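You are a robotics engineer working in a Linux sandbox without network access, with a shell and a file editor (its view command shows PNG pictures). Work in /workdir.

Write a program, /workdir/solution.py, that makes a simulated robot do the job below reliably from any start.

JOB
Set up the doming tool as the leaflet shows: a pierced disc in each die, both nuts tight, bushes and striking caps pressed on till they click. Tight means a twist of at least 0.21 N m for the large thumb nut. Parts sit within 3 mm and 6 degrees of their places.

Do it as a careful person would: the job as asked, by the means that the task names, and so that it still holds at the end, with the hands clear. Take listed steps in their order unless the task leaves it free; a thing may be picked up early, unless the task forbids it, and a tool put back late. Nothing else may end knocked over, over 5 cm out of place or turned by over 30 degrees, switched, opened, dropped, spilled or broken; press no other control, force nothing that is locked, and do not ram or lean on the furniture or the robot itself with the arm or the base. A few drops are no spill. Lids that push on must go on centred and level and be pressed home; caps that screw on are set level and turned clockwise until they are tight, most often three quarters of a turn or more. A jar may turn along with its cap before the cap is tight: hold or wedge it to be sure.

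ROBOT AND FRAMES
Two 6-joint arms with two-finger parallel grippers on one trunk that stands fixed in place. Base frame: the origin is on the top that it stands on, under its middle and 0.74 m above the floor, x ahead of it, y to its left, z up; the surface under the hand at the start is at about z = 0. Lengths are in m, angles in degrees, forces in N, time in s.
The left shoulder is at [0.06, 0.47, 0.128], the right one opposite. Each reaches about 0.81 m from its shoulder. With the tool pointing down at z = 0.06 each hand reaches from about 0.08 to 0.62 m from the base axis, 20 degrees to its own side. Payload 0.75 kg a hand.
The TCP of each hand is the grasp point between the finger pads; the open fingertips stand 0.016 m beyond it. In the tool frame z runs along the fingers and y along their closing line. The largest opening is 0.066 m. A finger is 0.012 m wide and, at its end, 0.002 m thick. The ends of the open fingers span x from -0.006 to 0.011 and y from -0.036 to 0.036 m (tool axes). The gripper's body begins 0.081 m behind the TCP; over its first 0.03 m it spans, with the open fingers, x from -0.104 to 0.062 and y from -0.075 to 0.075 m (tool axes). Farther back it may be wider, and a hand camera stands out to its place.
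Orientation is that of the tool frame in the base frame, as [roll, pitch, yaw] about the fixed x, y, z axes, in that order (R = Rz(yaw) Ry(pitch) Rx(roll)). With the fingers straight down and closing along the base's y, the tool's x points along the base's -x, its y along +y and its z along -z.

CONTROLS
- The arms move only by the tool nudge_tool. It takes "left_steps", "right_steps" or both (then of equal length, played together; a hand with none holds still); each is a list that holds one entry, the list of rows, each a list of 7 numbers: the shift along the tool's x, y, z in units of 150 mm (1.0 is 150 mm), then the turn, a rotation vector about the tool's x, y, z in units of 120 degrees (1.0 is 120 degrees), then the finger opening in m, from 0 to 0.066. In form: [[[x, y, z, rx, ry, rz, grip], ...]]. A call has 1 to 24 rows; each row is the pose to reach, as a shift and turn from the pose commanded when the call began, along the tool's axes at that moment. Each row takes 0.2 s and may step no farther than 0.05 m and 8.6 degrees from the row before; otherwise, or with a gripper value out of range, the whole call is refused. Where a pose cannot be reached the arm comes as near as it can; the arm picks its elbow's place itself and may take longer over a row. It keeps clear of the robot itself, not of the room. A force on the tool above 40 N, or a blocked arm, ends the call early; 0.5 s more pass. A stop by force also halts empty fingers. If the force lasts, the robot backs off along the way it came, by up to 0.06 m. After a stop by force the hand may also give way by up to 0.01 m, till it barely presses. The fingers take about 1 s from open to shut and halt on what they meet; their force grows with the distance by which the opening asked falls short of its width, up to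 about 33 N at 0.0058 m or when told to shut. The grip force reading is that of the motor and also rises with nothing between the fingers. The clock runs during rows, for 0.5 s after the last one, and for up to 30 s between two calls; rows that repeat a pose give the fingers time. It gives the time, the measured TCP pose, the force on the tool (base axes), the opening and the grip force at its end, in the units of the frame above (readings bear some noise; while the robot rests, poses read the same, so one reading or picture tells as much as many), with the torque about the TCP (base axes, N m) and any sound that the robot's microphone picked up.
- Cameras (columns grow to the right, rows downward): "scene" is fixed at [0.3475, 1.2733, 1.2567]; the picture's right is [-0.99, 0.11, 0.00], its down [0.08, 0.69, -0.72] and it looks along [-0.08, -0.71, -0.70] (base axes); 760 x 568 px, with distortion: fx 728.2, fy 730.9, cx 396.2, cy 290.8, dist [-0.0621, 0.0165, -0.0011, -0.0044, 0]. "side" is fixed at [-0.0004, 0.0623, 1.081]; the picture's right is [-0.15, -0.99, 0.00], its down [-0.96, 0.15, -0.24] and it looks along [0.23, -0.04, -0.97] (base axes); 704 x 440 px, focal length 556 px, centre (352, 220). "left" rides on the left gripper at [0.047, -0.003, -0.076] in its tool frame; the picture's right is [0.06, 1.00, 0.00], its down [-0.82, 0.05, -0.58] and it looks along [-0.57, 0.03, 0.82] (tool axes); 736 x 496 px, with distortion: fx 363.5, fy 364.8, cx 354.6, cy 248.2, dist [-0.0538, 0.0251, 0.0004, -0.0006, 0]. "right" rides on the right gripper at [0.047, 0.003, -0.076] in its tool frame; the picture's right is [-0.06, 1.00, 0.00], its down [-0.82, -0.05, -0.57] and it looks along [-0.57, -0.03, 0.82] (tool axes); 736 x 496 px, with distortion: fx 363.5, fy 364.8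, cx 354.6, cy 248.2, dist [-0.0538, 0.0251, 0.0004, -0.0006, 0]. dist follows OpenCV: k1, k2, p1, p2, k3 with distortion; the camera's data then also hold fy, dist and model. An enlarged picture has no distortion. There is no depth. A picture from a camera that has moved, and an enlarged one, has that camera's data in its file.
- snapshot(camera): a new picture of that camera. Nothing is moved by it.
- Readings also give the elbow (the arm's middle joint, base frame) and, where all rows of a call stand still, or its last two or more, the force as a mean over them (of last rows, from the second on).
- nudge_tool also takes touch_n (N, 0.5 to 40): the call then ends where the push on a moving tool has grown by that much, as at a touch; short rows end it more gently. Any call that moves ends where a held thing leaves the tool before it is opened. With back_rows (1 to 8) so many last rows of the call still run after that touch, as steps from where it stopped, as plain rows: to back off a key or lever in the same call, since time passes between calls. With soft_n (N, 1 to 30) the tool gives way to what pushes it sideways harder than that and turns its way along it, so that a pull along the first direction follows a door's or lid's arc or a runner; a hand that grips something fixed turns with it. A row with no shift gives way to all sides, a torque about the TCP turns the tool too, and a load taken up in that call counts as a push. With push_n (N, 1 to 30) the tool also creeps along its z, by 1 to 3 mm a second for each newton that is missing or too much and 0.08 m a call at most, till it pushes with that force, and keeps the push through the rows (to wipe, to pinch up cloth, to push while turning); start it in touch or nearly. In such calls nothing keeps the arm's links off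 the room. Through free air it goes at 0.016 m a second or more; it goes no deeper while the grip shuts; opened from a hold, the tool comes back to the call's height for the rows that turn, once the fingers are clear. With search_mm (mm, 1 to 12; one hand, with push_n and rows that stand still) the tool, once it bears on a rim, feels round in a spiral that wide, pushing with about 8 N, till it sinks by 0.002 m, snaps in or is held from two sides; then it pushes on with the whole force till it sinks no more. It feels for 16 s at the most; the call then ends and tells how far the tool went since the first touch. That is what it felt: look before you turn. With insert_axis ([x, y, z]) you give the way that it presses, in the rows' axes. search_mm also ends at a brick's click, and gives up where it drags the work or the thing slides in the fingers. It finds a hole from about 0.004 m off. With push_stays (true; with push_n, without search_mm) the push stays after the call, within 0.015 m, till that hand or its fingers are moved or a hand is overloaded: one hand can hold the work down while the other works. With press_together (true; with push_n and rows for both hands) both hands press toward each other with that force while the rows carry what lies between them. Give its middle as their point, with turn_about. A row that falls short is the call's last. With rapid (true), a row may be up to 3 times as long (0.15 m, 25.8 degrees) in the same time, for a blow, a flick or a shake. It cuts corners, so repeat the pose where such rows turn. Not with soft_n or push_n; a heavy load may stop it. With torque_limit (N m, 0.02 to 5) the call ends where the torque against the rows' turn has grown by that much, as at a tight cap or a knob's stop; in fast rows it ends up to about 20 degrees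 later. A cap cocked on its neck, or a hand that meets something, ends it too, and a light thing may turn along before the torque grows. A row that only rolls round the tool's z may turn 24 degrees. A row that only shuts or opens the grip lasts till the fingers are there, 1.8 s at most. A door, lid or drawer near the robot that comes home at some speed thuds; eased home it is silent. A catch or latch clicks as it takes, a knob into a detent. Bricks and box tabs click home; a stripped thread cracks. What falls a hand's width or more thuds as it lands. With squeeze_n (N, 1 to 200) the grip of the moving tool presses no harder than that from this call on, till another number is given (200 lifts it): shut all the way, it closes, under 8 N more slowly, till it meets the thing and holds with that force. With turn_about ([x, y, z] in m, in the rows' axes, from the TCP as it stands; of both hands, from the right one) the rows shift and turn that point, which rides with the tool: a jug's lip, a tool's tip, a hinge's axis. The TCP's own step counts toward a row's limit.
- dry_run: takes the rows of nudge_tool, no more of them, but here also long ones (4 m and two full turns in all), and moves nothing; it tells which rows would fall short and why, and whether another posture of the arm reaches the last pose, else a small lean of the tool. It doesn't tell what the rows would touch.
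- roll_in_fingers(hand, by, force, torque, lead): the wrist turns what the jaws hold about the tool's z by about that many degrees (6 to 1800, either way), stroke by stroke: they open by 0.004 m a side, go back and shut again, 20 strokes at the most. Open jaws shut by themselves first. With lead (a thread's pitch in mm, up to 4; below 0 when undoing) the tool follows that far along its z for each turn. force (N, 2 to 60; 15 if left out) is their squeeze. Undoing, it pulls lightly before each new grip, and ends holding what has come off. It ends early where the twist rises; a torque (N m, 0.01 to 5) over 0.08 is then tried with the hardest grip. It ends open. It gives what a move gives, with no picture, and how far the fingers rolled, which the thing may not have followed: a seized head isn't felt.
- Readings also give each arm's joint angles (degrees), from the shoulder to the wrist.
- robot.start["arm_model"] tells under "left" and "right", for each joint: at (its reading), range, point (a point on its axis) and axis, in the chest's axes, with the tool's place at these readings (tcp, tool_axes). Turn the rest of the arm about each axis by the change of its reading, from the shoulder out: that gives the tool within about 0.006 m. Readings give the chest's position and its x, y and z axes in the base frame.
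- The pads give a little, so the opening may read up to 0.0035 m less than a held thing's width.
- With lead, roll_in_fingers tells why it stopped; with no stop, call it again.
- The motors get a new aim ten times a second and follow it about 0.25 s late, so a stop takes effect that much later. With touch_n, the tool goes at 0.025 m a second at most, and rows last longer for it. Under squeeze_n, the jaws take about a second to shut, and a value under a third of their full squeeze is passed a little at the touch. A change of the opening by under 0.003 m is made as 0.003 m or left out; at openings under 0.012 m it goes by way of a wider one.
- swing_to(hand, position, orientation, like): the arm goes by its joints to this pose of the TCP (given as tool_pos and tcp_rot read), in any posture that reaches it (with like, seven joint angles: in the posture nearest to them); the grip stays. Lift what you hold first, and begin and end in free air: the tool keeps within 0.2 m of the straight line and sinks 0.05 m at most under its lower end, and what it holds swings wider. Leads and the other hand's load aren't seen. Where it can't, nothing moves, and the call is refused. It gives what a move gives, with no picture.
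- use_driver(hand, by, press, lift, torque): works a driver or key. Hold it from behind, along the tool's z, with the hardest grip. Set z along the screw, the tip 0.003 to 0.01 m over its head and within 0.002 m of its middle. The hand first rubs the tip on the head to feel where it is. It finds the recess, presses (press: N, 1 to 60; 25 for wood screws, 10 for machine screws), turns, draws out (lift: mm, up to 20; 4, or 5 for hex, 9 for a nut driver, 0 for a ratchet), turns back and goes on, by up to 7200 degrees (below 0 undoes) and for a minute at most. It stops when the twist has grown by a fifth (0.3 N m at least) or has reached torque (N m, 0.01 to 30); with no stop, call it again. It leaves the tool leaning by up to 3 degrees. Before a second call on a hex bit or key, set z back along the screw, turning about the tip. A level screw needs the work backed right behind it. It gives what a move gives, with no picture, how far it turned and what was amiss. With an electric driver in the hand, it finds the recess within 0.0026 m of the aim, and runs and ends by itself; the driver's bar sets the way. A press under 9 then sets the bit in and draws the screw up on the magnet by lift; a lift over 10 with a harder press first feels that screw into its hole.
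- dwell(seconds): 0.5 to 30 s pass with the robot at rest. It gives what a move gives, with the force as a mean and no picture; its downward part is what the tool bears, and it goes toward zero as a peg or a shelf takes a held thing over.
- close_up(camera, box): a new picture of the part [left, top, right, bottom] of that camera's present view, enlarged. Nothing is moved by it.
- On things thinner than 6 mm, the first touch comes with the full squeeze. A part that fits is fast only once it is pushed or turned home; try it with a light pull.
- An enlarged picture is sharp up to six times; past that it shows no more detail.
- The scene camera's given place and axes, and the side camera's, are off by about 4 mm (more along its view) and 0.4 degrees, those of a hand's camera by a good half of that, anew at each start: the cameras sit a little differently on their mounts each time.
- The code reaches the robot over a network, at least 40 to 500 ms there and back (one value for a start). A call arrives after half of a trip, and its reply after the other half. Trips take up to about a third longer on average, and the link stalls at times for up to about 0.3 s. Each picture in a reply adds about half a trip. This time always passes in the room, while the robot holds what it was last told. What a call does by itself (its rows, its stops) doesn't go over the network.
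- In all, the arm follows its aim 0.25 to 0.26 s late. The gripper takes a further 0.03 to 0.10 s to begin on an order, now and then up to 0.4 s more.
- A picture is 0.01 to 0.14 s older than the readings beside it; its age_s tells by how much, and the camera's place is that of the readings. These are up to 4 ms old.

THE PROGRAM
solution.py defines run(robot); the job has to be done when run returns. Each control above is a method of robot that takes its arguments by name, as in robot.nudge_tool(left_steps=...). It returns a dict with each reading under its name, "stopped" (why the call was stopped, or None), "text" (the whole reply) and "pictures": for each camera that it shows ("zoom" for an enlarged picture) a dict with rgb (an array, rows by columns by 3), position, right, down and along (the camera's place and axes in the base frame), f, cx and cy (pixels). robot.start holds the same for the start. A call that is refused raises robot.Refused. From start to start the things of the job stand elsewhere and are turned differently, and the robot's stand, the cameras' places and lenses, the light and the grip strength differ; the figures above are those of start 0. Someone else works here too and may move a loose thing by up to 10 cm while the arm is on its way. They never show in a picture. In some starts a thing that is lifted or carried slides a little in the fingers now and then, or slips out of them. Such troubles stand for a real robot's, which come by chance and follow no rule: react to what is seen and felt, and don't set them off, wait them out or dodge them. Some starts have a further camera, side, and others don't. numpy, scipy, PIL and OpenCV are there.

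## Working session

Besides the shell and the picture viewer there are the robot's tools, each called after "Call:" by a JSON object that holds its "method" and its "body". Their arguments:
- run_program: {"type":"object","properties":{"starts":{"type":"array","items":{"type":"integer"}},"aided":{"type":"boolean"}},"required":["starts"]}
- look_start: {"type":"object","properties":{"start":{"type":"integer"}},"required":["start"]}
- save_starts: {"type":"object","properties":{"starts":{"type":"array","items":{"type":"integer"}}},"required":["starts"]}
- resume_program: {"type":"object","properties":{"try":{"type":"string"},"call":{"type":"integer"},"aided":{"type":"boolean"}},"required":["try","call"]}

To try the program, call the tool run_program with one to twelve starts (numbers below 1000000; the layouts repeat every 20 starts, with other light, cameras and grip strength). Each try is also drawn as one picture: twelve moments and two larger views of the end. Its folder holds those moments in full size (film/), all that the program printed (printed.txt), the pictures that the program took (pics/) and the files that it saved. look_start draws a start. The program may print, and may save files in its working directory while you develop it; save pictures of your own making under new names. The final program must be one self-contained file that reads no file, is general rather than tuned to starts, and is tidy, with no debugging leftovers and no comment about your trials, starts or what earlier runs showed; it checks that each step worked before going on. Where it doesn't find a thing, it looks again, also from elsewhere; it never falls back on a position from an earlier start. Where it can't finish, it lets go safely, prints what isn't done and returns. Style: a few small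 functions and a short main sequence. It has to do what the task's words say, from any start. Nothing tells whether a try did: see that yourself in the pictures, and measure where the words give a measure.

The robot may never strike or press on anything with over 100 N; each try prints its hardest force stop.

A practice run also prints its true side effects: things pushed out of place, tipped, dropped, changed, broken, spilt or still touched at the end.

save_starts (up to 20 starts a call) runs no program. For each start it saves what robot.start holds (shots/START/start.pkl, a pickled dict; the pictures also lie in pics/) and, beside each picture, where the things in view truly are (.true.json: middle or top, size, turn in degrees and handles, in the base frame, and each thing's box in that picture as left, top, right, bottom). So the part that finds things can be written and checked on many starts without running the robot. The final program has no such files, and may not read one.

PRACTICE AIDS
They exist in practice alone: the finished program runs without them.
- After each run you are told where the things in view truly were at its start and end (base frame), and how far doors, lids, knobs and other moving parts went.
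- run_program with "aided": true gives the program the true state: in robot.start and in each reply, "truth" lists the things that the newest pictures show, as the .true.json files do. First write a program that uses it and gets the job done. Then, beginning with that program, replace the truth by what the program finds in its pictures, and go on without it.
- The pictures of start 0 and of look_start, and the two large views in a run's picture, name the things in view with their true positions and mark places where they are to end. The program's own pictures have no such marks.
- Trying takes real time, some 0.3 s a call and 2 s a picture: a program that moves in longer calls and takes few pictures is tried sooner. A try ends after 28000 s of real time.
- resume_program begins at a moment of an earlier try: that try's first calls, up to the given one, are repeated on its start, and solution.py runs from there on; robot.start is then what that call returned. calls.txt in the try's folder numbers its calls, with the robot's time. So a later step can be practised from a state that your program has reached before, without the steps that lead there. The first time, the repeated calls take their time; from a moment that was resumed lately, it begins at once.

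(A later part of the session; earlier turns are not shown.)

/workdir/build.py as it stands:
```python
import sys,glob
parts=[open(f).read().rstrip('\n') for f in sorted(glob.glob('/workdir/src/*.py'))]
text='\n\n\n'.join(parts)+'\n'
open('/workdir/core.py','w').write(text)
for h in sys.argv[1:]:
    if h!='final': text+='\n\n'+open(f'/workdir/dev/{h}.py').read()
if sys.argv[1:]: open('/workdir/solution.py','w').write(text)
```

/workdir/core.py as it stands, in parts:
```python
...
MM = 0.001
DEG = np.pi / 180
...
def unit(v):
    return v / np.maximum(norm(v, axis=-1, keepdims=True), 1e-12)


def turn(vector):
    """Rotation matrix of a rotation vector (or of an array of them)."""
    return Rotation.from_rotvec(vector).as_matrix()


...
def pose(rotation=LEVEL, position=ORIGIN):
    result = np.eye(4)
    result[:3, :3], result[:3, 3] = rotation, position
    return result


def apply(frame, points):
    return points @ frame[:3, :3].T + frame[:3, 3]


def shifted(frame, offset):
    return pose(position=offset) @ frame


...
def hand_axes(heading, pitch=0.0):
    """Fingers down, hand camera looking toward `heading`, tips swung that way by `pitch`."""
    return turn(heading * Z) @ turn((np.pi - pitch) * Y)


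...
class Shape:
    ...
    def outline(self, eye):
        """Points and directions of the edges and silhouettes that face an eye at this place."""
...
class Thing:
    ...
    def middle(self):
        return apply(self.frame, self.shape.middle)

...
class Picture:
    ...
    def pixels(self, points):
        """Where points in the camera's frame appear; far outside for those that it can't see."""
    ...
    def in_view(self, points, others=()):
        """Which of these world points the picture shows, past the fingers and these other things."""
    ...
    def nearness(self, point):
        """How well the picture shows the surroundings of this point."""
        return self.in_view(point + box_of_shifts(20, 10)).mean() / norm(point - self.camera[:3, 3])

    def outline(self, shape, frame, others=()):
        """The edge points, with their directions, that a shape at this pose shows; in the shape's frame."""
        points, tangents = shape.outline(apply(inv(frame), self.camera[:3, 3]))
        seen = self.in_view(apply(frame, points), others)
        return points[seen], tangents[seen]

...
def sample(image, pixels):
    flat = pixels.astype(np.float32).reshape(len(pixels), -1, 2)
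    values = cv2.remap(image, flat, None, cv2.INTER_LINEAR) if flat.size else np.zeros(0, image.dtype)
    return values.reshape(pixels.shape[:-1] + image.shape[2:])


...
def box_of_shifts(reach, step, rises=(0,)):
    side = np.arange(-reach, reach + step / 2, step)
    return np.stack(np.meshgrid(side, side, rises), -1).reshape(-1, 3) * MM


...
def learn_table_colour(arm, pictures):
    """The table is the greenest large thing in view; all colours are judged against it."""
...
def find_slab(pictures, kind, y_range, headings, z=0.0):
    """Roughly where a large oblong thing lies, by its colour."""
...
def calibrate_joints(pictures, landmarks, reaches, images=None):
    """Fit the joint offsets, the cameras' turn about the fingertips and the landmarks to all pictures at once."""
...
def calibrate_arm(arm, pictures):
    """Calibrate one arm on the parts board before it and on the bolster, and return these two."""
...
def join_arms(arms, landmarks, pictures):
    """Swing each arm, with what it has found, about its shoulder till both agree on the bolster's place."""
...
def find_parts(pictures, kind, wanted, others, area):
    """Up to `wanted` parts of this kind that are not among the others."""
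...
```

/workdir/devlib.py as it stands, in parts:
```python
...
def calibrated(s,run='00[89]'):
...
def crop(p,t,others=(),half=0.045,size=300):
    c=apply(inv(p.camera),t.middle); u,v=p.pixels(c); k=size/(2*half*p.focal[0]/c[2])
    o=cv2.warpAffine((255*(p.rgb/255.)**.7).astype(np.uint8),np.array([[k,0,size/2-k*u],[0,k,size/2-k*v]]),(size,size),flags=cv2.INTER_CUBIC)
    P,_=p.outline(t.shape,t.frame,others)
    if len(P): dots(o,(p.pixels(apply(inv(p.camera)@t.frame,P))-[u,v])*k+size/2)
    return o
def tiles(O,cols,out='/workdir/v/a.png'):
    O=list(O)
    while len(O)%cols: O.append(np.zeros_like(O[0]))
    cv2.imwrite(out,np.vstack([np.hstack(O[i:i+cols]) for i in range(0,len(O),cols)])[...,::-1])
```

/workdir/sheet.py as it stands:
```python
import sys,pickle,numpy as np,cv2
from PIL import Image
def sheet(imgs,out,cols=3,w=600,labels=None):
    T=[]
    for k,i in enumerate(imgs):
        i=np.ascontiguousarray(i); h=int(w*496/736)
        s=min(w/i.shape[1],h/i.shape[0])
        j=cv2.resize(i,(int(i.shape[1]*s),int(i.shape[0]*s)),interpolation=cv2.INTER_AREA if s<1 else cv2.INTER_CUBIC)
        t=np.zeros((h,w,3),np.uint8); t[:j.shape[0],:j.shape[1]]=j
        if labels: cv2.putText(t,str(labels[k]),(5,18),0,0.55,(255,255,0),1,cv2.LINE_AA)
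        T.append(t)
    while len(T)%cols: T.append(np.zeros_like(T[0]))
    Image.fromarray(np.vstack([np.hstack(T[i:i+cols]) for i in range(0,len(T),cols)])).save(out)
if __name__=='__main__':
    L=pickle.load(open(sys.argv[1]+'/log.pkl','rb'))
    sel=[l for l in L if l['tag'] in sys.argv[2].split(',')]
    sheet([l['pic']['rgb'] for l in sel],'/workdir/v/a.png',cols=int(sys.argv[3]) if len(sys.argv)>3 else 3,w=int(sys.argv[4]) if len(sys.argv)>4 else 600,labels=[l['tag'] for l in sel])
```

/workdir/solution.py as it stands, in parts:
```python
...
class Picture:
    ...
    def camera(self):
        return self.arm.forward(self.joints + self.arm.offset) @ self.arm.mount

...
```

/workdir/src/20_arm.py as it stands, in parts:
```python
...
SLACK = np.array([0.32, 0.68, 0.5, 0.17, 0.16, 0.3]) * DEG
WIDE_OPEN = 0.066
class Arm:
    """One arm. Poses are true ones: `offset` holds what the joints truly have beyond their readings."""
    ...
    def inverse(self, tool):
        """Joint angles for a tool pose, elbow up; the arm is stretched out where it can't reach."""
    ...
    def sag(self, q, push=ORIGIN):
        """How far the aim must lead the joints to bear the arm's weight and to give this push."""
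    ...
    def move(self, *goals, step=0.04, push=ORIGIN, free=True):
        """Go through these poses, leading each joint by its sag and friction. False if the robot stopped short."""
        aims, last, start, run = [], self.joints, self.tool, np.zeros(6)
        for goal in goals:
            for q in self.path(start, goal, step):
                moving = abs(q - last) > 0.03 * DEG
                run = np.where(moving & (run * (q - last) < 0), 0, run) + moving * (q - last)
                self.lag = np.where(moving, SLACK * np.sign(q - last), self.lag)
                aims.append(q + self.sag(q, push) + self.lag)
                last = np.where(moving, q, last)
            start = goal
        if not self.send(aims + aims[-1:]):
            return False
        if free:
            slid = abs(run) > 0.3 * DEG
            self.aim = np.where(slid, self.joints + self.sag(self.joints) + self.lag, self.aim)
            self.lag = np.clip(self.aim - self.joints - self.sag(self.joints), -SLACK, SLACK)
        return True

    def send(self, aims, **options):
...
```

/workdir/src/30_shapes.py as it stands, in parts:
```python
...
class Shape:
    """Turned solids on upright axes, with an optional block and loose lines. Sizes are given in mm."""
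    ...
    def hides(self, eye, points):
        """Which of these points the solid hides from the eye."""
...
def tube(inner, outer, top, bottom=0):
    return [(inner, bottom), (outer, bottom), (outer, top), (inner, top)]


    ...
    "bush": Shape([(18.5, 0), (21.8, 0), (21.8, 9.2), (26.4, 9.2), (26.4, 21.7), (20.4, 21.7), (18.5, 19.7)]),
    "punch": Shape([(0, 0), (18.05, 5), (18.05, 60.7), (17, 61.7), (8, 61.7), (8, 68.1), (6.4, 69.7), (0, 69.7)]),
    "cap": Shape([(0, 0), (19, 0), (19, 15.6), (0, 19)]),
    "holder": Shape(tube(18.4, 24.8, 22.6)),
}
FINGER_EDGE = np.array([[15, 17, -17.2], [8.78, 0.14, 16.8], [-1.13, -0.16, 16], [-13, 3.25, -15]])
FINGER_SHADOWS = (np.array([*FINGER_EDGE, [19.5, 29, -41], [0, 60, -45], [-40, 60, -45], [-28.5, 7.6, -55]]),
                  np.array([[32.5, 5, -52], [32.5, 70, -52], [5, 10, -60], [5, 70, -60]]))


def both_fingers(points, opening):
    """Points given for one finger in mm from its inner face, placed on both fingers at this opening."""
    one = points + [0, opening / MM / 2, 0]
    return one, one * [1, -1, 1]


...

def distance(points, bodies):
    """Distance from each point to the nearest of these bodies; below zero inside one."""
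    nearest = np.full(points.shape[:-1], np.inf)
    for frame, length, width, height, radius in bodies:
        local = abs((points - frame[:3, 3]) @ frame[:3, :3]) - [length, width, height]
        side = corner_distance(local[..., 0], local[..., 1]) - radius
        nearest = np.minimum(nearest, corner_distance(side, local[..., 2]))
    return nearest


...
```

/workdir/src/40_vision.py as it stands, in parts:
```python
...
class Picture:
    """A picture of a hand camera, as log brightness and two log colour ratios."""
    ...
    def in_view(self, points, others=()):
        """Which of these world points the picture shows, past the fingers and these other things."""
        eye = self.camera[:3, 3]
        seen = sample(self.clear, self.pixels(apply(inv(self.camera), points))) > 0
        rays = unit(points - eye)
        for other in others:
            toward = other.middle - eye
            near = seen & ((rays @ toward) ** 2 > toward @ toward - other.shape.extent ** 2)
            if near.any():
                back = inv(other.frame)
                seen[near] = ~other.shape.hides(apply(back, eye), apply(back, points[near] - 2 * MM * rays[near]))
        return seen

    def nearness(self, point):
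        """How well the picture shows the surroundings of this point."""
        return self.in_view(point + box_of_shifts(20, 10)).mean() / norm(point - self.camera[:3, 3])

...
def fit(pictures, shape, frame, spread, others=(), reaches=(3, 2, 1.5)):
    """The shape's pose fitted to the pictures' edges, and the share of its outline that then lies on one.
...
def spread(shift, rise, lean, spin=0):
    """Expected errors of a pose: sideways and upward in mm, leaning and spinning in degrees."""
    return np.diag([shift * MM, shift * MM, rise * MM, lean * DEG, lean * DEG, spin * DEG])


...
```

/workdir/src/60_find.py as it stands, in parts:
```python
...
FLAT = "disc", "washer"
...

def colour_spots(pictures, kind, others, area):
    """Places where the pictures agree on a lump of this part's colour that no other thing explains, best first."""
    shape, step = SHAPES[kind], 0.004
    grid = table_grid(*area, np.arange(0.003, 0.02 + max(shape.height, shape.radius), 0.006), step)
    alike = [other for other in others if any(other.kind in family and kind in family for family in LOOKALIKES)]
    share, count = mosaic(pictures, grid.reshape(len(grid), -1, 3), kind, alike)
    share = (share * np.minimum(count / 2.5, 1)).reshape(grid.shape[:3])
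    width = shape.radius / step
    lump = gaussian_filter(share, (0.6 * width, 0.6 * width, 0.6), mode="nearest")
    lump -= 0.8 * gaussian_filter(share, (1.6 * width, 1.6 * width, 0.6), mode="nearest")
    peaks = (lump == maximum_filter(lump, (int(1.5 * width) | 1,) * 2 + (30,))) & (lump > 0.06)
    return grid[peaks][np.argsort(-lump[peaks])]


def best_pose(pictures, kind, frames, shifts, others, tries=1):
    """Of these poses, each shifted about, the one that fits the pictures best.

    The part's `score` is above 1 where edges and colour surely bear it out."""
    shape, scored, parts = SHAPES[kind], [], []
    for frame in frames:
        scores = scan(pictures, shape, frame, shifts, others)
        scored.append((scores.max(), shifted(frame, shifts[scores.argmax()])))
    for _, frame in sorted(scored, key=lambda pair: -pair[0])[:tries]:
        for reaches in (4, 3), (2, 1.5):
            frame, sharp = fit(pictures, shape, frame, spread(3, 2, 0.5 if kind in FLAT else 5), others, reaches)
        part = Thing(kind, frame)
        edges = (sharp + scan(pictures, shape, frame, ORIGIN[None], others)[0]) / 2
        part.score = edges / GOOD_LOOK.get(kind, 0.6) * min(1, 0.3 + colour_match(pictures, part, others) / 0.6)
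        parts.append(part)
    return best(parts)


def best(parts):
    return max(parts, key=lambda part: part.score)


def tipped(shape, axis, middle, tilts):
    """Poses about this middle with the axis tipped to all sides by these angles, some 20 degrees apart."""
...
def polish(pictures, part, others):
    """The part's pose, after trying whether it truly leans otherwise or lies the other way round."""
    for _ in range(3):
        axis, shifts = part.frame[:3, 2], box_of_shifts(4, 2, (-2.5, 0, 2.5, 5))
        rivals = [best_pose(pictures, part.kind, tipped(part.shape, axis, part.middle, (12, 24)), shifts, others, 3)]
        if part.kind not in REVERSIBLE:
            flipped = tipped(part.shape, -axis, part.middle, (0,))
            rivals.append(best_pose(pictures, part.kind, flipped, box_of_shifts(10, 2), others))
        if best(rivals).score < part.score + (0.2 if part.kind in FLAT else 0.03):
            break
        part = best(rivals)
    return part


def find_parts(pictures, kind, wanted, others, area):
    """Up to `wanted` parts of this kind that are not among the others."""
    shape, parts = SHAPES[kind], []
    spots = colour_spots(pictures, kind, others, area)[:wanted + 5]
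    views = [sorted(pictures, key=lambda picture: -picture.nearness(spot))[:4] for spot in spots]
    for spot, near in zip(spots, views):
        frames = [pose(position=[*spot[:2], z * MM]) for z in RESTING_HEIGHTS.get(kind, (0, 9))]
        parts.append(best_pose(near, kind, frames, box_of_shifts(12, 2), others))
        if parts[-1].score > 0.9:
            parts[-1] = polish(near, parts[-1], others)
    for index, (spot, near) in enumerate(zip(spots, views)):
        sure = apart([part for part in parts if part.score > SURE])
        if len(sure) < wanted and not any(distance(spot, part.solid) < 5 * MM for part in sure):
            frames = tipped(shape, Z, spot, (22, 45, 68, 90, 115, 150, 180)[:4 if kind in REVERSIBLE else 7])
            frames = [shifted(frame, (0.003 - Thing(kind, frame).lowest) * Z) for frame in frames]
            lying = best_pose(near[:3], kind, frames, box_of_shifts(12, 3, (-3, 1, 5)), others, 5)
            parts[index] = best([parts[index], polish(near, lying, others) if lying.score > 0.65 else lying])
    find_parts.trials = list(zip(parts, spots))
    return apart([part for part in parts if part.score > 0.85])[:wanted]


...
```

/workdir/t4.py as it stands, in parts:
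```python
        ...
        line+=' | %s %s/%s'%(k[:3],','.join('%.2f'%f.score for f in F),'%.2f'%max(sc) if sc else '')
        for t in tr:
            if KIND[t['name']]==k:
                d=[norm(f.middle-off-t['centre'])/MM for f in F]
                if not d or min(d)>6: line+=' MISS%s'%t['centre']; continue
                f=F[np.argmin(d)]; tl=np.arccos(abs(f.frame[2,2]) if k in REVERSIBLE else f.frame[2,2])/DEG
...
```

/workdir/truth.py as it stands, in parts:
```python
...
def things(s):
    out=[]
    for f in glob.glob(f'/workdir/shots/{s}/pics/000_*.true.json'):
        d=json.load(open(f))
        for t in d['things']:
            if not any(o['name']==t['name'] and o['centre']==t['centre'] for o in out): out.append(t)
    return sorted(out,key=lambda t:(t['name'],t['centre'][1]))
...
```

```bash
cd /workdir && python3 - <<'E'
s=open('src/60_find.py').read()
s=s.replace('''    The part's `score` is above 1 where edges and colour surely bear it out."""''','''    The part's `score` is above 1 where edges and colour surely bear it out; `evidence` weighs it against rivals."""''')
s=s.replace('''        parts.append(part)
    return best(parts)''','''        part.evidence = (part.score - 0.45) * sum(len(p.outline(shape, frame, others)[0]) for p in pictures)
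        parts.append(part)
    return best(parts)''')
s=s.replace("key=lambda part: part.score)\n\n\ndef tipped","key=lambda part: part.evidence)\n\n\ndef tipped")
s=s.replace("if best(rivals).score < part.score + (0.2 if part.kind in FLAT else 0.03):","if best(rivals).evidence < part.evidence * (1.25 if part.kind in FLAT else 1.05):")
s=s.replace('''            lying = best_pose(near[:3], kind, frames, box_of_shifts(12, 3, (-3, 1, 5)), others, 5)''','''            lying = best_pose(near, kind, frames, box_of_shifts(12, 3, (-3, 1, 5)), others, 5)''')
open('src/60_find.py','w').write(s)
s=open('t4.py').read()
s=s.replace("line+=' MISS%s'%t['centre']; continue","line+=' MISS%s %s'%(t['centre'],[(f.middle.round(3),f.frame[2,2].round(2)) for f in F]); continue")
open('t4.py','w').write(s)
E
python3 build.py; (python3 t4.py 0 1 2 3 4 5 6 7 > v/o1.txt 2>&1 & python3 t4.py 8 9 10 11 12 13 14 > v/o2.txt 2>&1; wait); cat v/o1.txt v/o2.txt
```

```text
0 plate 0.74 | sle 1.42,1.39/0.14 | bus 1.32,1.25/0.49 | cap 1.33,1.22/0.73 | nut 1.30,1.19/0.23 | die 1.33,1.32/0.56 | pun 1.41,1.39/0.68 | dis 1.29,1.24/0.69 | was 1.41,1.31/0.49 15s
1 plate 0.81 | sle 1.39,1.33/0.15 | bus 1.40,1.39/ | cap 1.42,1.39/0.89 | nut 1.25,1.24/0.16 | die 1.36,1.35/0.60 | pun 1.45,1.45/0.56 | dis 1.27,1.26/0.54 | was 1.45,1.43/0.52 15s
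2 plate 0.79 | sle 1.46,1.39/0.25 | bus 1.41,1.40/ | cap 1.45,1.41/0.77 | nut 1.26,1.23/0.18 | die 1.33,1.30/0.71 | pun 1.44,1.38/0.45 | dis 1.53,1.27/1.21 MISS[0.346, 0.172, 0.024] [(array([ 0.29, -0.44,  0.02]), np.float64(0.91)), (array([0.35, 0.24, 0.03]), np.float64(1.0))] | was 1.43,1.43/0.57 15s
3 plate 0.87 | sle 1.42,1.32/0.24 | bus 1.45,1.45/ | cap 1.41,1.31/0.82 | nut 1.26,1.20/0.30 | die 1.44,1.44/0.64 | pun 1.50,1.46/0.57 | dis 1.22,1.22/0.61 | was 1.34,1.32/0.45 15s
4 plate 0.75 | sle 1.44,1.36/0.17 | bus 1.38,1.38/ | cap 1.41,1.38/0.71 | nut 1.35,1.32/0.28 | die 1.39,1.39/0.50 | pun 1.49,1.25/0.53 | dis 1.32,1.29/0.60 | was 1.46,1.46/0.48 15s
5 plate 0.80 | sle 1.42,1.37/0.30 | bus 1.42,1.30/0.18 | cap 1.46,1.44/0.71 | nut 1.30,1.16/0.28 | die 1.39,1.27/0.43 | pun 1.45,1.30/0.44 | dis 1.25,1.22/1.13 MISS[0.3, 0.33, 0.024] [(array([0.29, 0.41, 0.02]), np.float64(1.0)), (array([ 0.45, -0.02,  0.02]), np.float64(0.74))] | was 1.36,1.08/0.82 23s
6 plate 0.79 | sle 1.30,1.22/0.38 | bus 1.40,1.40/ | cap 1.39,1.37/0.84 | nut 1.33,1.31/0.24 | die 1.25,1.17/0.65 | pun 1.46,1.42/0.62 | dis 1.21,1.15/0.63 | was 1.42,1.41/0.50 15s
7 plate 0.77 | sle 1.44,1.28/0.19 | bus 1.41,1.40/0.64 | cap 1.42,1.41/0.80 | nut 1.28,1.27/0.24 | die 1.40,1.35/0.62 | pun 1.48,1.45/0.55 | dis 1.28,1.26/0.53 | was 1.43,1.41/0.49 16s
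8 plate 0.80 | sle 1.39,1.38/0.25 | bus 1.40,1.36/ | cap 1.40,1.31/0.65 | nut 1.28,1.25/0.23 | die 1.29,1.28/0.46 | pun 1.45,1.28/0.46 | dis 1.21,1.18/0.55 | was 1.44,1.41/0.71 14s
9 plate 0.83 | sle 1.30,1.21/0.19 | bus 1.38,1.35/ | cap 1.39,1.36/0.76 | nut 1.27,1.24/0.18 | die 1.37,1.30/0.61 | pun 1.46,1.42/0.57 | dis 1.18,1.17/0.57 | was 1.34,1.31/0.51 14s
10 plate 0.67 | sle 1.38,1.33/0.31 | bus 1.41,1.36/ | cap 1.35,1.30/0.80 | nut 1.33,1.25/0.19 | die 1.35,1.17/0.42 | pun 1.44,1.39/0.51 | dis 1.29,1.23/0.56 | was 1.34,1.20/0.48 14s
11 plate 0.75 | sle 1.27,1.21/0.20 TILT 85/90 | bus 1.35,1.35/ | cap 1.42,1.40/0.85 | nut 1.26,1.21/0.27 | die 1.25,1.21/0.49 | pun 1.43,1.12/0.78 MISS[0.443, -0.191, 0.018] [(array([ 0.43, -0.37,  0.05]), np.float64(1.0)), (array([ 0.44, -0.2 ,  0.02]), np.float64(0.04))] | dis 1.22,1.20/0.62 | was 1.42,1.41/0.49 22s
12 plate 0.72 | sle 1.49,1.24/0.34 | bus 1.34,1.29/ | cap 1.34,1.33/0.67 | nut 1.40,1.28/0.15 | die 1.52,1.47/0.73 | pun 1.42,1.37/0.55 | dis 1.29,1.27/0.60 | was 1.36,1.33/0.48 15s
13 plate 0.74 | sle 1.46,1.44/0.21 | bus 1.35,1.35/ | cap 1.36,1.34/0.75 | nut 1.31,1.13/0.95 | die 1.40,1.37/0.49 | pun 1.40,1.36/0.53 | dis 1.33,1.27/0.67 | was 1.45,1.44/0.46 19s
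14 plate 0.69 | sle 1.45,1.28/0.16 | bus 1.34,1.34/ | cap 1.40,1.24/0.63 | nut 1.27,1.05/0.92 | die 1.48,1.29/0.48 | pun 1.49,1.38/0.52 | dis 1.22,1.21/0.61 | was 1.36,1.29/0.65 22s
```

```bash
cd /workdir && cat > t6.py <<'E'
from devlib import *
import sys
O=[]
for s in 11,0,7,4:
    arms,al,T=calibrated(s); tr=truth.things(s)
    K=T+[Thing('holder',T[1].frame@pose(position=np.array([88,y,9])*MM)) for y in (0,85)]; area=(0.12,T[0].frame[0,3]+0.15),(T[1].frame[1,3]-0.17,T[0].frame[1,3]+0.15)
    F=find_parts(al,'punch',2,K,area); f=min(F,key=lambda f:abs(f.frame[2,2])); print(s,f.score,f.frame[:3,2],f.middle/MM)
    O+=[crop(p,f,K,0.055) for p in sorted(al,key=lambda p:-p.nearness(f.middle))[:4]]
tiles(O,4)
E
python3 t6.py
```

```text
11 1.1177507536255782 [-0.08 -1.    0.04] [ 439.05 -197.67   16.29]
0 1.4113799747743743 [ 0.08  1.   -0.  ] [ 407.7  -109.64   17.19]
7 1.4539216398114887 [-0.08  1.    0.01] [ 430.79 -131.6    18.57]
4 1.2467182722303567 [-0.   -1.   -0.02] [ 439.57 -249.53   18.18]
```

View /workdir/v/a.png

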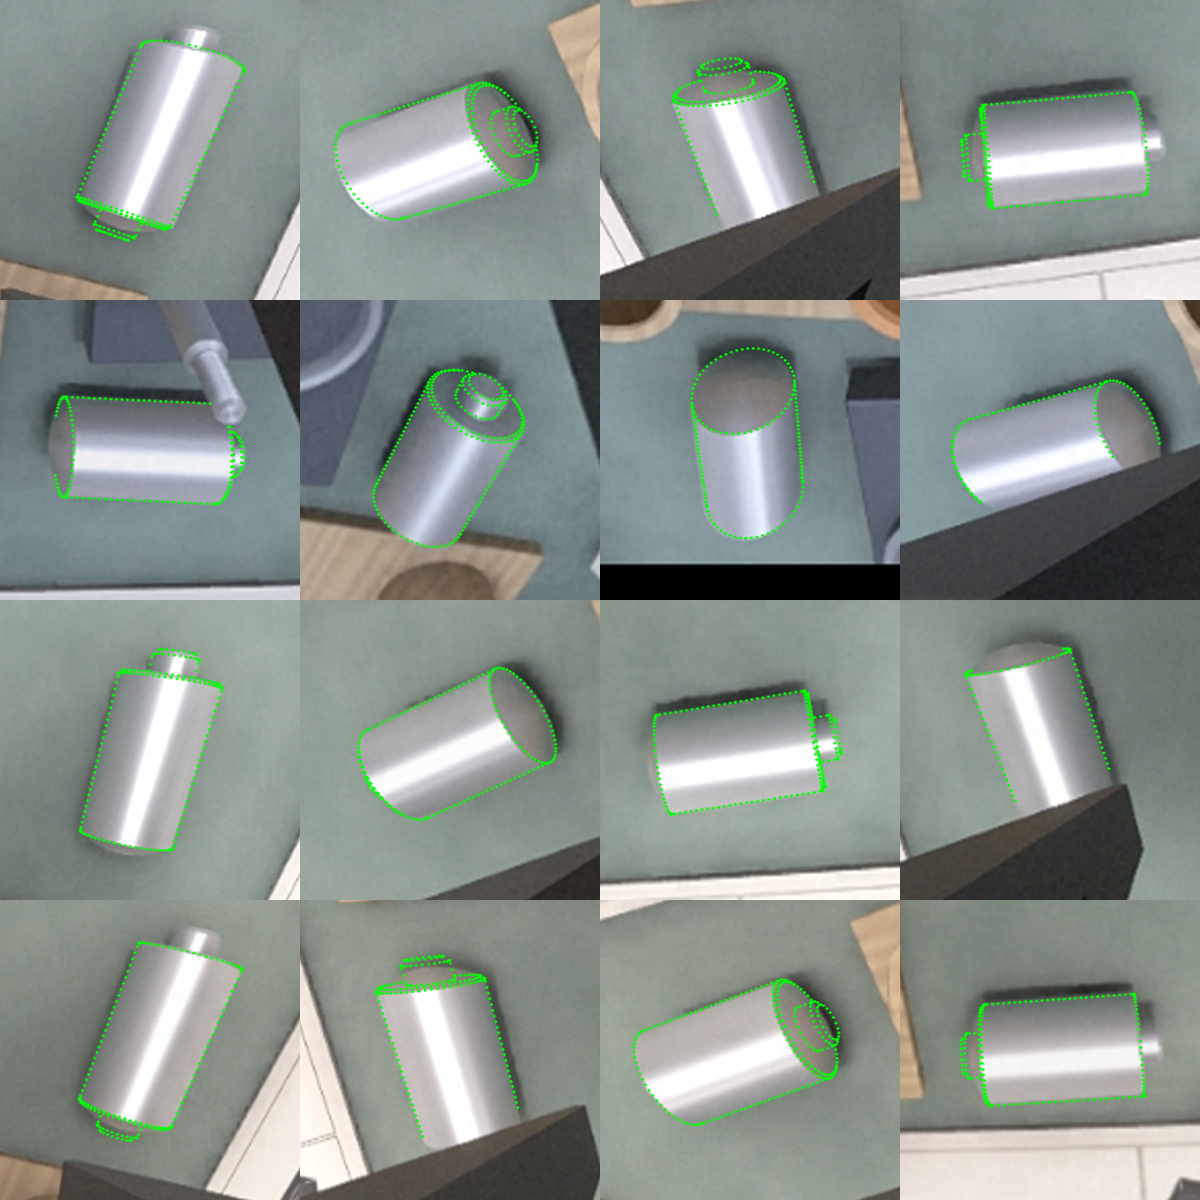

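```bash
cd /workdir && python3 - <<'E'
s=open('src/30_shapes.py').read()
s=s.replace("(18.05, 60.7), (17, 61.7), (8, 61.7)","(18.05, 61.3), (8, 61.7)")
open('src/30_shapes.py','w').write(s)
s=open('src/60_find.py').read()
s=s.replace("(part.score - 0.45)","(part.score - 0.6)")
s=s.replace('''        part.evidence =''','''        if kind == "disc":
            part.score *= min(1, piercing(pictures, part, others) / 0.3)
        part.evidence =''')
s=s.replace('''def colour_spots(''','''def piercing(pictures, disc, others):
    """How thickly the pictures show edges that run both ways on the face of a disc."""
    points, values = apply(disc.frame, box_of_shifts(12, 2)), [np.zeros(20)]
    for picture in pictures:
        seen = points[picture.in_view(points, others)]
        if len(seen):
            values.append(sample(picture.edge_tensor, picture.pixels(apply(inv(picture.camera), seen)))[:, ::2].sum(1))
    return np.concatenate(values).mean()


def colour_spots(''')
open('src/60_find.py','w').write(s)
s=open('t4.py').read()
s=s.replace("        for t in tr:","        if k=='disc': line+=' P'+','.join('%.2f'%piercing(sorted(al,key=lambda p:-p.nearness(t[1]))[:4],t[0],K[:-len(F)]) for t in find_parts.trials)\n        for t in tr:")
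open('t4.py','w').write(s)
E
python3 build.py; (python3 t4.py 0 1 2 3 4 5 6 7 > v/o1.txt 2>&1 & python3 t4.py 8 9 10 11 12 13 14 > v/o2.txt 2>&1; wait); cat v/o1.txt v/o2.txt | sed 's/ sle.*| die/ die/'; grep -c 'TILT\|MISS' v/o?.txt;  python3 t6.py
```

```text
0 plate 0.74 | die 1.33,1.32/0.56 | pun 1.41,1.37/0.70 | dis 1.29,1.24/0.64 P0.71,0.70,0.31,0.11,0.23,0.28,0.14 | was 1.41,1.31/0.49 14s
1 plate 0.81 | die 1.36,1.35/0.60 | pun 1.47,1.46/0.56 | dis 1.27,1.26/0.36 P0.67,0.68,0.14,0.20,0.13,0.13,0.59 | was 1.45,1.43/0.52 13s
2 plate 0.79 | die 1.33,1.30/0.71 | pun 1.45,1.39/0.51 | dis 1.27,1.21/0.53 P0.67,0.69,0.63,0.18,0.62,0.22,0.00 | was 1.43,1.43/0.35 12s
3 plate 0.87 | die 1.44,1.44/0.64 | pun 1.51,1.49/0.57 | dis 1.22,1.22/0.39 P0.65,0.66,0.22,0.10,0.10,0.64,0.00 | was 1.34,1.32/0.45 14s
4 plate 0.75 | die 1.39,1.39/0.50 | pun 1.49,1.49/0.57 | dis 1.32,1.29/0.43 P0.72,0.75,0.16,0.21,0.00,0.16,0.72 | was 1.46,1.46/0.48 14s
5 plate 0.80 | die 1.39,1.27/0.43 | pun 1.49,1.26/0.50 | dis 1.25,1.22/1.15 P0.64,0.69,0.56,0.47,0.30,0.64,0.64 MISS[0.3, 0.33, 0.024] [(array([0.29, 0.41, 0.02]), np.float64(1.0)), (array([ 0.45, -0.02,  0.02]), np.float64(0.74))] | was 1.36,1.08/0.86 21s
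6 plate 0.79 | die 1.25,1.17/0.65 | pun 1.48,1.42/0.63 | dis 1.29,1.21/0.49 P0.64,0.66,0.13,0.13,0.63,0.09,0.46 TILT 12/0 | was 1.42,1.41/0.50 14s
7 plate 0.77 | die 1.40,1.35/0.62 | pun 1.49,1.46/0.59 | dis 1.28,1.26/0.49 P0.72,0.74,0.17,0.26,0.72,0.61,0.19 | was 1.43,1.41/0.49 15s
8 plate 0.80 | die 1.29,1.28/0.46 | pun 1.47,1.31/0.50 | dis 1.21,1.18/0.55 P0.61,0.65,0.60,0.14,0.18,0.61,0.16 | was 1.44,1.41/0.71 14s
9 plate 0.83 | die 1.37,1.30/0.61 | pun 1.47,1.45/0.59 | dis 1.18,1.17/0.35 P0.61,0.60,0.09,0.19,0.06,0.68,0.00 | was 1.34,1.31/0.51 12s
10 plate 0.67 | die 1.35,1.17/0.42 | pun 1.47,1.42/0.56 | dis 1.29,1.23/0.53 P0.71,0.70,0.28,0.22,0.14,0.25,0.27 | was 1.34,1.20/0.48 12s
11 plate 0.75 | die 1.25,1.21/0.49 | pun 1.44,1.33/0.66 | dis 1.22,1.20/0.52 P0.65,0.66,0.20,0.25,0.13,0.10,0.62 | was 1.42,1.41/0.49 16s
12 plate 0.72 | die 1.52,1.47/0.73 | pun 1.42,1.41/0.55 | dis 1.29,1.27/0.60 P0.68,0.69,0.66,0.07,0.65,0.28,0.11 | was 1.36,1.33/0.48 14s
13 plate 0.74 | die 1.40,1.37/0.49 | pun 1.45,1.37/0.51 | dis 1.33,1.27/0.66 P0.71,0.73,0.30,0.18,0.05,0.72,0.72 | was 1.45,1.44/0.46 19s
14 plate 0.69 | die 1.48,1.29/0.48 | pun 1.51,1.39/0.54 | dis 1.22,1.21/0.52 P0.66,0.62,0.27,0.12,0.20,0.50,0.63 | was 1.36,1.29/0.65 19s
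v/o1.txt:2
v/o2.txt:2
11 1.3267934769199474 [0.01 1.   0.02] [ 439.08 -188.59   17.  ]
0 1.4056393679551646 [ 0.08  1.   -0.01] [ 407.63 -109.72   17.14]
7 1.462924783928815 [-0.08  1.    0.01] [ 430.82 -131.66   18.47]
4 1.4901116662430705 [ 0.  1. -0.] [ 439.51 -241.19   18.39]
```

```bash
cd /workdir && python3 - <<'E'
s=open('src/60_find.py').read()
s=s.replace("piercing(pictures, part, others) / 0.3)","piercing(pictures, part, others) / 0.5)").replace("How thickly the pictures show edges that run both ways on the face of a disc.","How thickly the pictures show edges on the face of a disc.")
open('src/60_find.py','w').write(s)

s=open('src/20_arm.py').read()
s=s.replace('''            slid = abs(run) > 0.3 * DEG
            self.aim = np.where(slid, self.joints + self.sag(self.joints) + self.lag, self.aim)
            self.lag = np.clip(self.aim - self.joints - self.sag(self.joints), -SLACK, SLACK)
        return True
''','''            resting = self.joints + self.sag(self.joints)
            self.lag = np.where(abs(run) > 0.3 * DEG, self.lag, np.clip(self.aim - resting, -SLACK, SLACK))
            self.aim = resting + self.lag
        return True

    def settle(self, goal, tolerance):
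        """Move to this pose, and correct the move till the hand is that near to it."""
        for _ in range(5):
            if not self.move(goal, step=0.012):
                return False
            if norm(self.tool[:3, 3] - goal[:3, 3]) < tolerance:
                break
        return True

    def look(self):
        return Picture(self, self.robot.snapshot(camera=self.side)["pictures"][self.side])
''')
open('src/20_arm.py','w').write(s)

s=open('src/30_shapes.py').read()
s=s.replace('''    "holder": Shape(tube(18.4, 24.8, 22.6)),
''','''    "holder": Shape(tube(18.4, 24.8, 22.6)),
    "disc stand": Shape(tube(0, 11, 14)),
    "washer stand": Shape(tube(0, 7, 10)),
    "sleeve peg": Shape(tube(0, 5, 15)),
    "nut peg": Shape(tube(0, 3, 8)),
''')
s=s.replace('''def distance(points, bodies):''','''class Group:
    """Several things seen as one rigid shape, in the frame of the first."""

    def __init__(self, things):
        self.members = [Thing(thing.kind, inv(things[0].frame) @ thing.frame) for thing in things]
        self.middle = things[0].shape.middle

    def outline(self, eye):
        edges = []
        for member in self.members:
            points, tangents = member.shape.outline(apply(inv(member.frame), eye))
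            points = apply(member.frame, points)
            seen = ~hidden(eye, points, [other for other in self.members if other is not member])
            edges.append([points[seen], tangents[seen] @ member.frame[:3, :3].T])
        return np.concatenate(edges, axis=1)


def hidden(eye, points, things):
    """Which of these points the things hide from the eye."""
    rays, result = unit(points - eye), np.zeros(len(points), bool)
    for thing in things:
        toward = thing.middle - eye
        near = ~result & ((rays @ toward) ** 2 > toward @ toward - thing.shape.extent ** 2)
        if near.any():
            back = inv(thing.frame)
            result[near] = thing.shape.hides(apply(back, eye), apply(back, points[near] - 2 * MM * rays[near]))
    return result


def distance(points, bodies):''')
open('src/30_shapes.py','w').write(s)

s=open('src/40_vision.py').read()
a=s.index("        eye = self.camera[:3, 3]\n        seen = sample"); b=s.index("    def nearness")
s=s[:a]+'''        seen = sample(self.clear, self.pixels(apply(inv(self.camera), points))) > 0
        seen[seen] = ~hidden(self.camera[:3, 3], points[seen], others)
        return seen

'''+s[b:]
open('src/40_vision.py','w').write(s)
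E
cat > src/70_bench.py <<'E'
# ---------------------------------------------------------------- the bench

# Places from which a hand looks at its board: x, y from the board's middle, z, heading and pitch.
VIEWS = [(0.20, 0, 0.23, 0, -10), (0.31, 0.11, 0.23, -90, -8), (0.38, 0, 0.24, -165, -10),
         (0.29, -0.14, 0.21, -88, -5), (0.21, -0.17, 0.21, 5, -10), (0.32, -0.13, 0.22, 75, -8)]
FIXTURES = {
    "left board": [("disc stand", 5, 0), ("disc stand", 5, 75), ("washer stand", -60, -30), ("washer stand", -60, 85),
                   ("sleeve peg", 5, -78), ("sleeve peg", -55, -78), ("nut peg", -102, -50), ("nut peg", -102, 45)],
    "right board": [("holder", 88, 0), ("holder", 88, 85)],
}


class Bench:
    """The arms and all that is known of the things before them."""

    def __init__(self, robot):
        self.arms = [Arm(robot, "left"), Arm(robot, "right")]
        self.active = self.arms[0]
        self.fixed, self.loose, self.assembly, self.pictures = [], [], [], []

    def use(self, arm):
        """Give the room over the table to this arm, and park the other."""
        if arm is not self.active:
            self.park()
            self.active = arm

    def park(self):
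        arm = self.active
        self.travel(arm, pose(hand_axes(0), [0.28, 0.56 * arm.sign, 0.22]))

    def things(self, *leave_out):
        return [thing for thing in self.assembly + self.fixed + self.loose if thing not in leave_out]

    @property
    def far_edge(self):
        return self.fixed[0].frame[0, 3] + 0.125

    @property
    def surroundings(self):
        """Bodies to keep out of: the leaflet, what stands behind it, and the robot's own column."""
        slope = pose(turn(29 * DEG * Y), [self.far_edge + 0.01, 0, 0]) @ pose(position=0.5 * X)
        return [(slope, 0.5, 1, 0.5, 0), (pose(position=[self.far_edge + 0.575, 0, 0]), 0.5, 1, 1, 0),
                (pose(position=[0, -0.03, 0]), 0.01, 0.08, 1, 0.05)]

    def obstacles(self, place, *leave_out):
        """The bodies that a hand at this place could meet."""
        near = [thing for thing in self.things(*leave_out) if norm(thing.middle - place) < 0.18 + thing.shape.extent]
        return [body for thing in near for body in thing.solid] + self.surroundings

    def travel(self, arm, goal, held=None):
        """Carry the hand, and what it holds, over all that stands on the way to this pose."""
        start = arm.tool
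        way = np.linspace(start[:2, 3], goal[:2, 3], 12)
        tops = [apply(body[0], body[3] * Z)[2] + (body[4] if abs(body[0][2, 2]) < 0.9 else 0)
                for thing in self.things(held) for body in thing.solid
                if norm(way - body[0][:2, 3], axis=1).min() < 0.15 + body[1]]
        points = hand_points(arm.opening)[0]
        if held:
            points = np.vstack([points, apply(inv(start) @ held.frame, held.shape.edges[0])])
        ends = [shifted(end, max(0, max(tops, default=0.03) + 0.02 - apply(end, points)[:, 2].min()) * Z)
                for end in (start, goal)]
        inward = [shifted(end, min(0, self.far_edge - 0.08 - end[0, 3]) * X) if self.fixed else end for end in ends]
        return arm.move(*[within_reach(arm, stop) for stop in (ends[0], *inward, ends[1])], goal)

    def survey(self):
        """Look at both boards and the bolster, calibrate the arms on them, and find the parts."""
        found = {}
        for arm in self.arms[::-1]:
            self.use(arm)
            arm.move(pose(hand_axes(0), [0.3, 0.275 * arm.sign - 0.045, 0.27]))
            pictures = [arm.look()]
            learn_table_colour(arm, pictures)
            board = find_slab(pictures, arm.side + " board", np.sort(arm.sign * np.array([0.1, 0.46])), [0])
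            pictures += look_round(arm, board.frame[1, 3])
            found[arm] = calibrate_arm(arm, pictures)
            self.pictures += pictures
        (left, bolster), (right, _) = landmarks = [found[arm] for arm in self.arms]
        join_arms(self.arms, landmarks, self.pictures)
        calibrate_joints(self.pictures, [left, right, bolster], (4, 3, 2))
        self.assembly = [bolster]
        self.fixed = [left, right] + [Thing(kind, board.frame @ pose(position=np.array([x, y, 9]) * MM))
                                      for board in (left, right) for kind, x, y in FIXTURES[board.kind]]
        self.search("plate", self.pictures)
        for kind in "sleeve", "bush", "cap", "nut", "die", "punch", "disc", "washer":
            self.search(kind, self.pictures)

    def search(self, kind, pictures):
        """Add the missing parts of this kind that the pictures show."""
        wanted = (1 if kind == "plate" else 2) - sum(thing.kind == kind for thing in self.things())
        left, right = self.fixed[:2]
        area = (0.09, self.far_edge + 0.025), (right.frame[1, 3] - 0.17, left.frame[1, 3] + 0.15)
        if kind == "plate":
            plate = find_slab(pictures, kind, (area[1][0], right.frame[1, 3] + 0.1), np.arange(0, 180, 4) * DEG, 0.021)
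            for reaches in (8, 5), (3, 2):
                plate.frame, share = fit(pictures, plate.shape, plate.frame, spread(4, 2, 1, 3), reaches=reaches)
            self.loose += [plate] * (share > 0.4)
        else:
            self.loose += find_parts(pictures, kind, wanted, self.things(), area)


def look_round(arm, middle):
    """Pictures from all sides of the strip of the table about this y."""
    pictures = []
    for x, y, z, heading, pitch in VIEWS:
        axes = hand_axes(heading * DEG * arm.sign, pitch * DEG)
        arm.move(within_reach(arm, pose(axes, [x, middle + y * arm.sign, z])))
        pictures.append(arm.look())
    return pictures


def within_reach(arm, tool):
    """This pose, drawn toward the shoulder or pushed from it as far as the arm needs."""
    inward = unit((arm.shoulder - tool[:3, 3]) * [1, 1, 0])
    options = [shifted(tool, step * inward) for step in sorted(np.arange(-20, 41) * 0.004, key=abs)]
    return next((option for option in options if arm.margin(option) > -2 * DEG), tool)
E
cat > src/75_plan.py <<'E'
# ---------------------------------------------------------------- choosing grasps

# Width, height of the grip above the part's foot, and how far the fingertips reach past it, in mm.
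GRIPS = {"die": (55.8, 19, 9), "disc": (40.9, 0.5, 2.5), "sleeve": (23.4, 27, 9), "plate": (57.7, 5, 10),
         "washer": (23.4, 2, 2.5), "nut": (29.4, 8, 6), "bush": (52.8, 16, 5), "punch": (36.1, 48, 8),
         "cap": (38, 8.5, 6)}
FINGER_LEVELS = [(16, -1.1, 8.8), (10, -3, 11), (2, -6, 13.5), (-8, -10, 16), (-20, -15, 18), (-32, -20, 20),
                 (-45, -25, 23), (-58, -31, 32)]
STANDOFF = pose(position=-0.045 * Z)


def hand_points(opening):
    """Points on the hand in the tool's frame, and the room that each of them needs."""
    finger = np.array([(x, y, z) for z, low, high in FINGER_LEVELS for x in np.linspace(low, high, 3)
                       for y in (0, min(26, 2.4 + 0.42 * (16 - z)))])
    boxes = [((-25, 0, 25), np.linspace(-77, 77, 7), (-81, -110)), ((43, 62), (-10, 10), (-81, -102)),
             ((-110, -85, -60), (-30, 0, 30), (-100, -145)), ((-30, 30), (-30, 30), (-140, -170, -200))]
    body = [np.stack(np.meshgrid(*box), -1).reshape(-1, 3) for box in boxes]
    points = np.vstack([*both_fingers(finger, opening), *body]) * MM
    return points, np.interp(points[:, 2], [-0.08, 0.016], [0.008, 0])


def grasp_pose(kind, heading, pitch, depth):
    """The tool's pose in the frame of the part that it grips."""
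    pad = np.array([0 if kind == "nut" else 4, 0, 16 - depth]) * MM
    return pose(hand_axes(heading, pitch), GRIPS[kind][1] * MM * Z) @ pose(position=-pad)


def tilt(frame):
    """The angle between a frame's z axis and the vertical."""
    return np.arccos(min(1, abs(frame[2, 2])))


def best_stance(bench, arm, part, frame, hold, rise):
    """The cost and the tool's pose of the best way to hold the part at this pose, with `rise` of room above it."""
    headings = np.arange(0, 360, 180 if part.kind == "plate" else 15) * DEG
    tools = [frame @ grasp_pose(part.kind, heading, *hold) for heading in headings]
    tools = [tool for tool in tools if tool[2, 2] < -np.cos(58 * DEG) and abs(tool[2, 1]) < 0.45]
    points, room = hand_points(min(WIDE_OPEN, (GRIPS[part.kind][0] + 14) * MM))
    bodies, options = bench.obstacles(frame[:3, 3], part), [(np.inf, None)]
    for tool in tools:
        stops = tool, tool @ STANDOFF, shifted(tool, rise * Z)
        margin = min(map(arm.margin, stops))
        if margin > 0:
            cloud = np.array([apply(stop, points) for stop in stops])
            gap = distance(cloud, bodies)
            gap = np.minimum(gap, cloud[..., 2] + MM) - room
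            cramped = np.clip(1 - gap[:, room > MM].min() / (8 * MM), 0, 1) + (gap.min() < 0) * 10
            cost = ((tilt(tool) / (30 * DEG)) ** 2 + 8 * tool[2, 1] ** 2 + 2 * cramped ** 2 + 0.5 * max(0, -tool[2, 0]) * 0
                    + max(0, 1 - margin / (15 * DEG)) ** 2 + 0.3 * (arm.inverse(tool)[5] / np.pi) ** 2)
            options.append((cost, tool))
    return min(options, key=lambda option: option[0])
E
python3 build.py; python3 t4.py 5 6
```

```text
5 plate 0.80 | sle 1.42,1.37/0.30 | bus 1.42,1.30/0.18 | cap 1.46,1.44/0.71 | nut 1.30,1.16/0.28 | die 1.39,1.27/0.43 | pun 1.49,1.26/0.50 | dis 1.25,1.22/1.15 P0.64,0.69,0.56,0.47,0.23,0.64,0.64 MISS[0.3, 0.33, 0.024] [(array([0.29, 0.41, 0.02]), np.float64(1.0)), (array([ 0.45, -0.02,  0.02]), np.float64(0.74))] | was 1.36,1.08/0.86 21s
6 plate 0.79 | sle 1.30,1.22/0.38 | bus 1.40,1.40/ | cap 1.39,1.37/0.84 | nut 1.33,1.31/0.24 | die 1.25,1.17/0.65 | pun 1.48,1.42/0.63 | dis 1.29,1.21/0.45 P0.64,0.66,0.13,0.13,0.63,0.09,0.46 TILT 12/0 | was 1.42,1.41/0.50 15s
```

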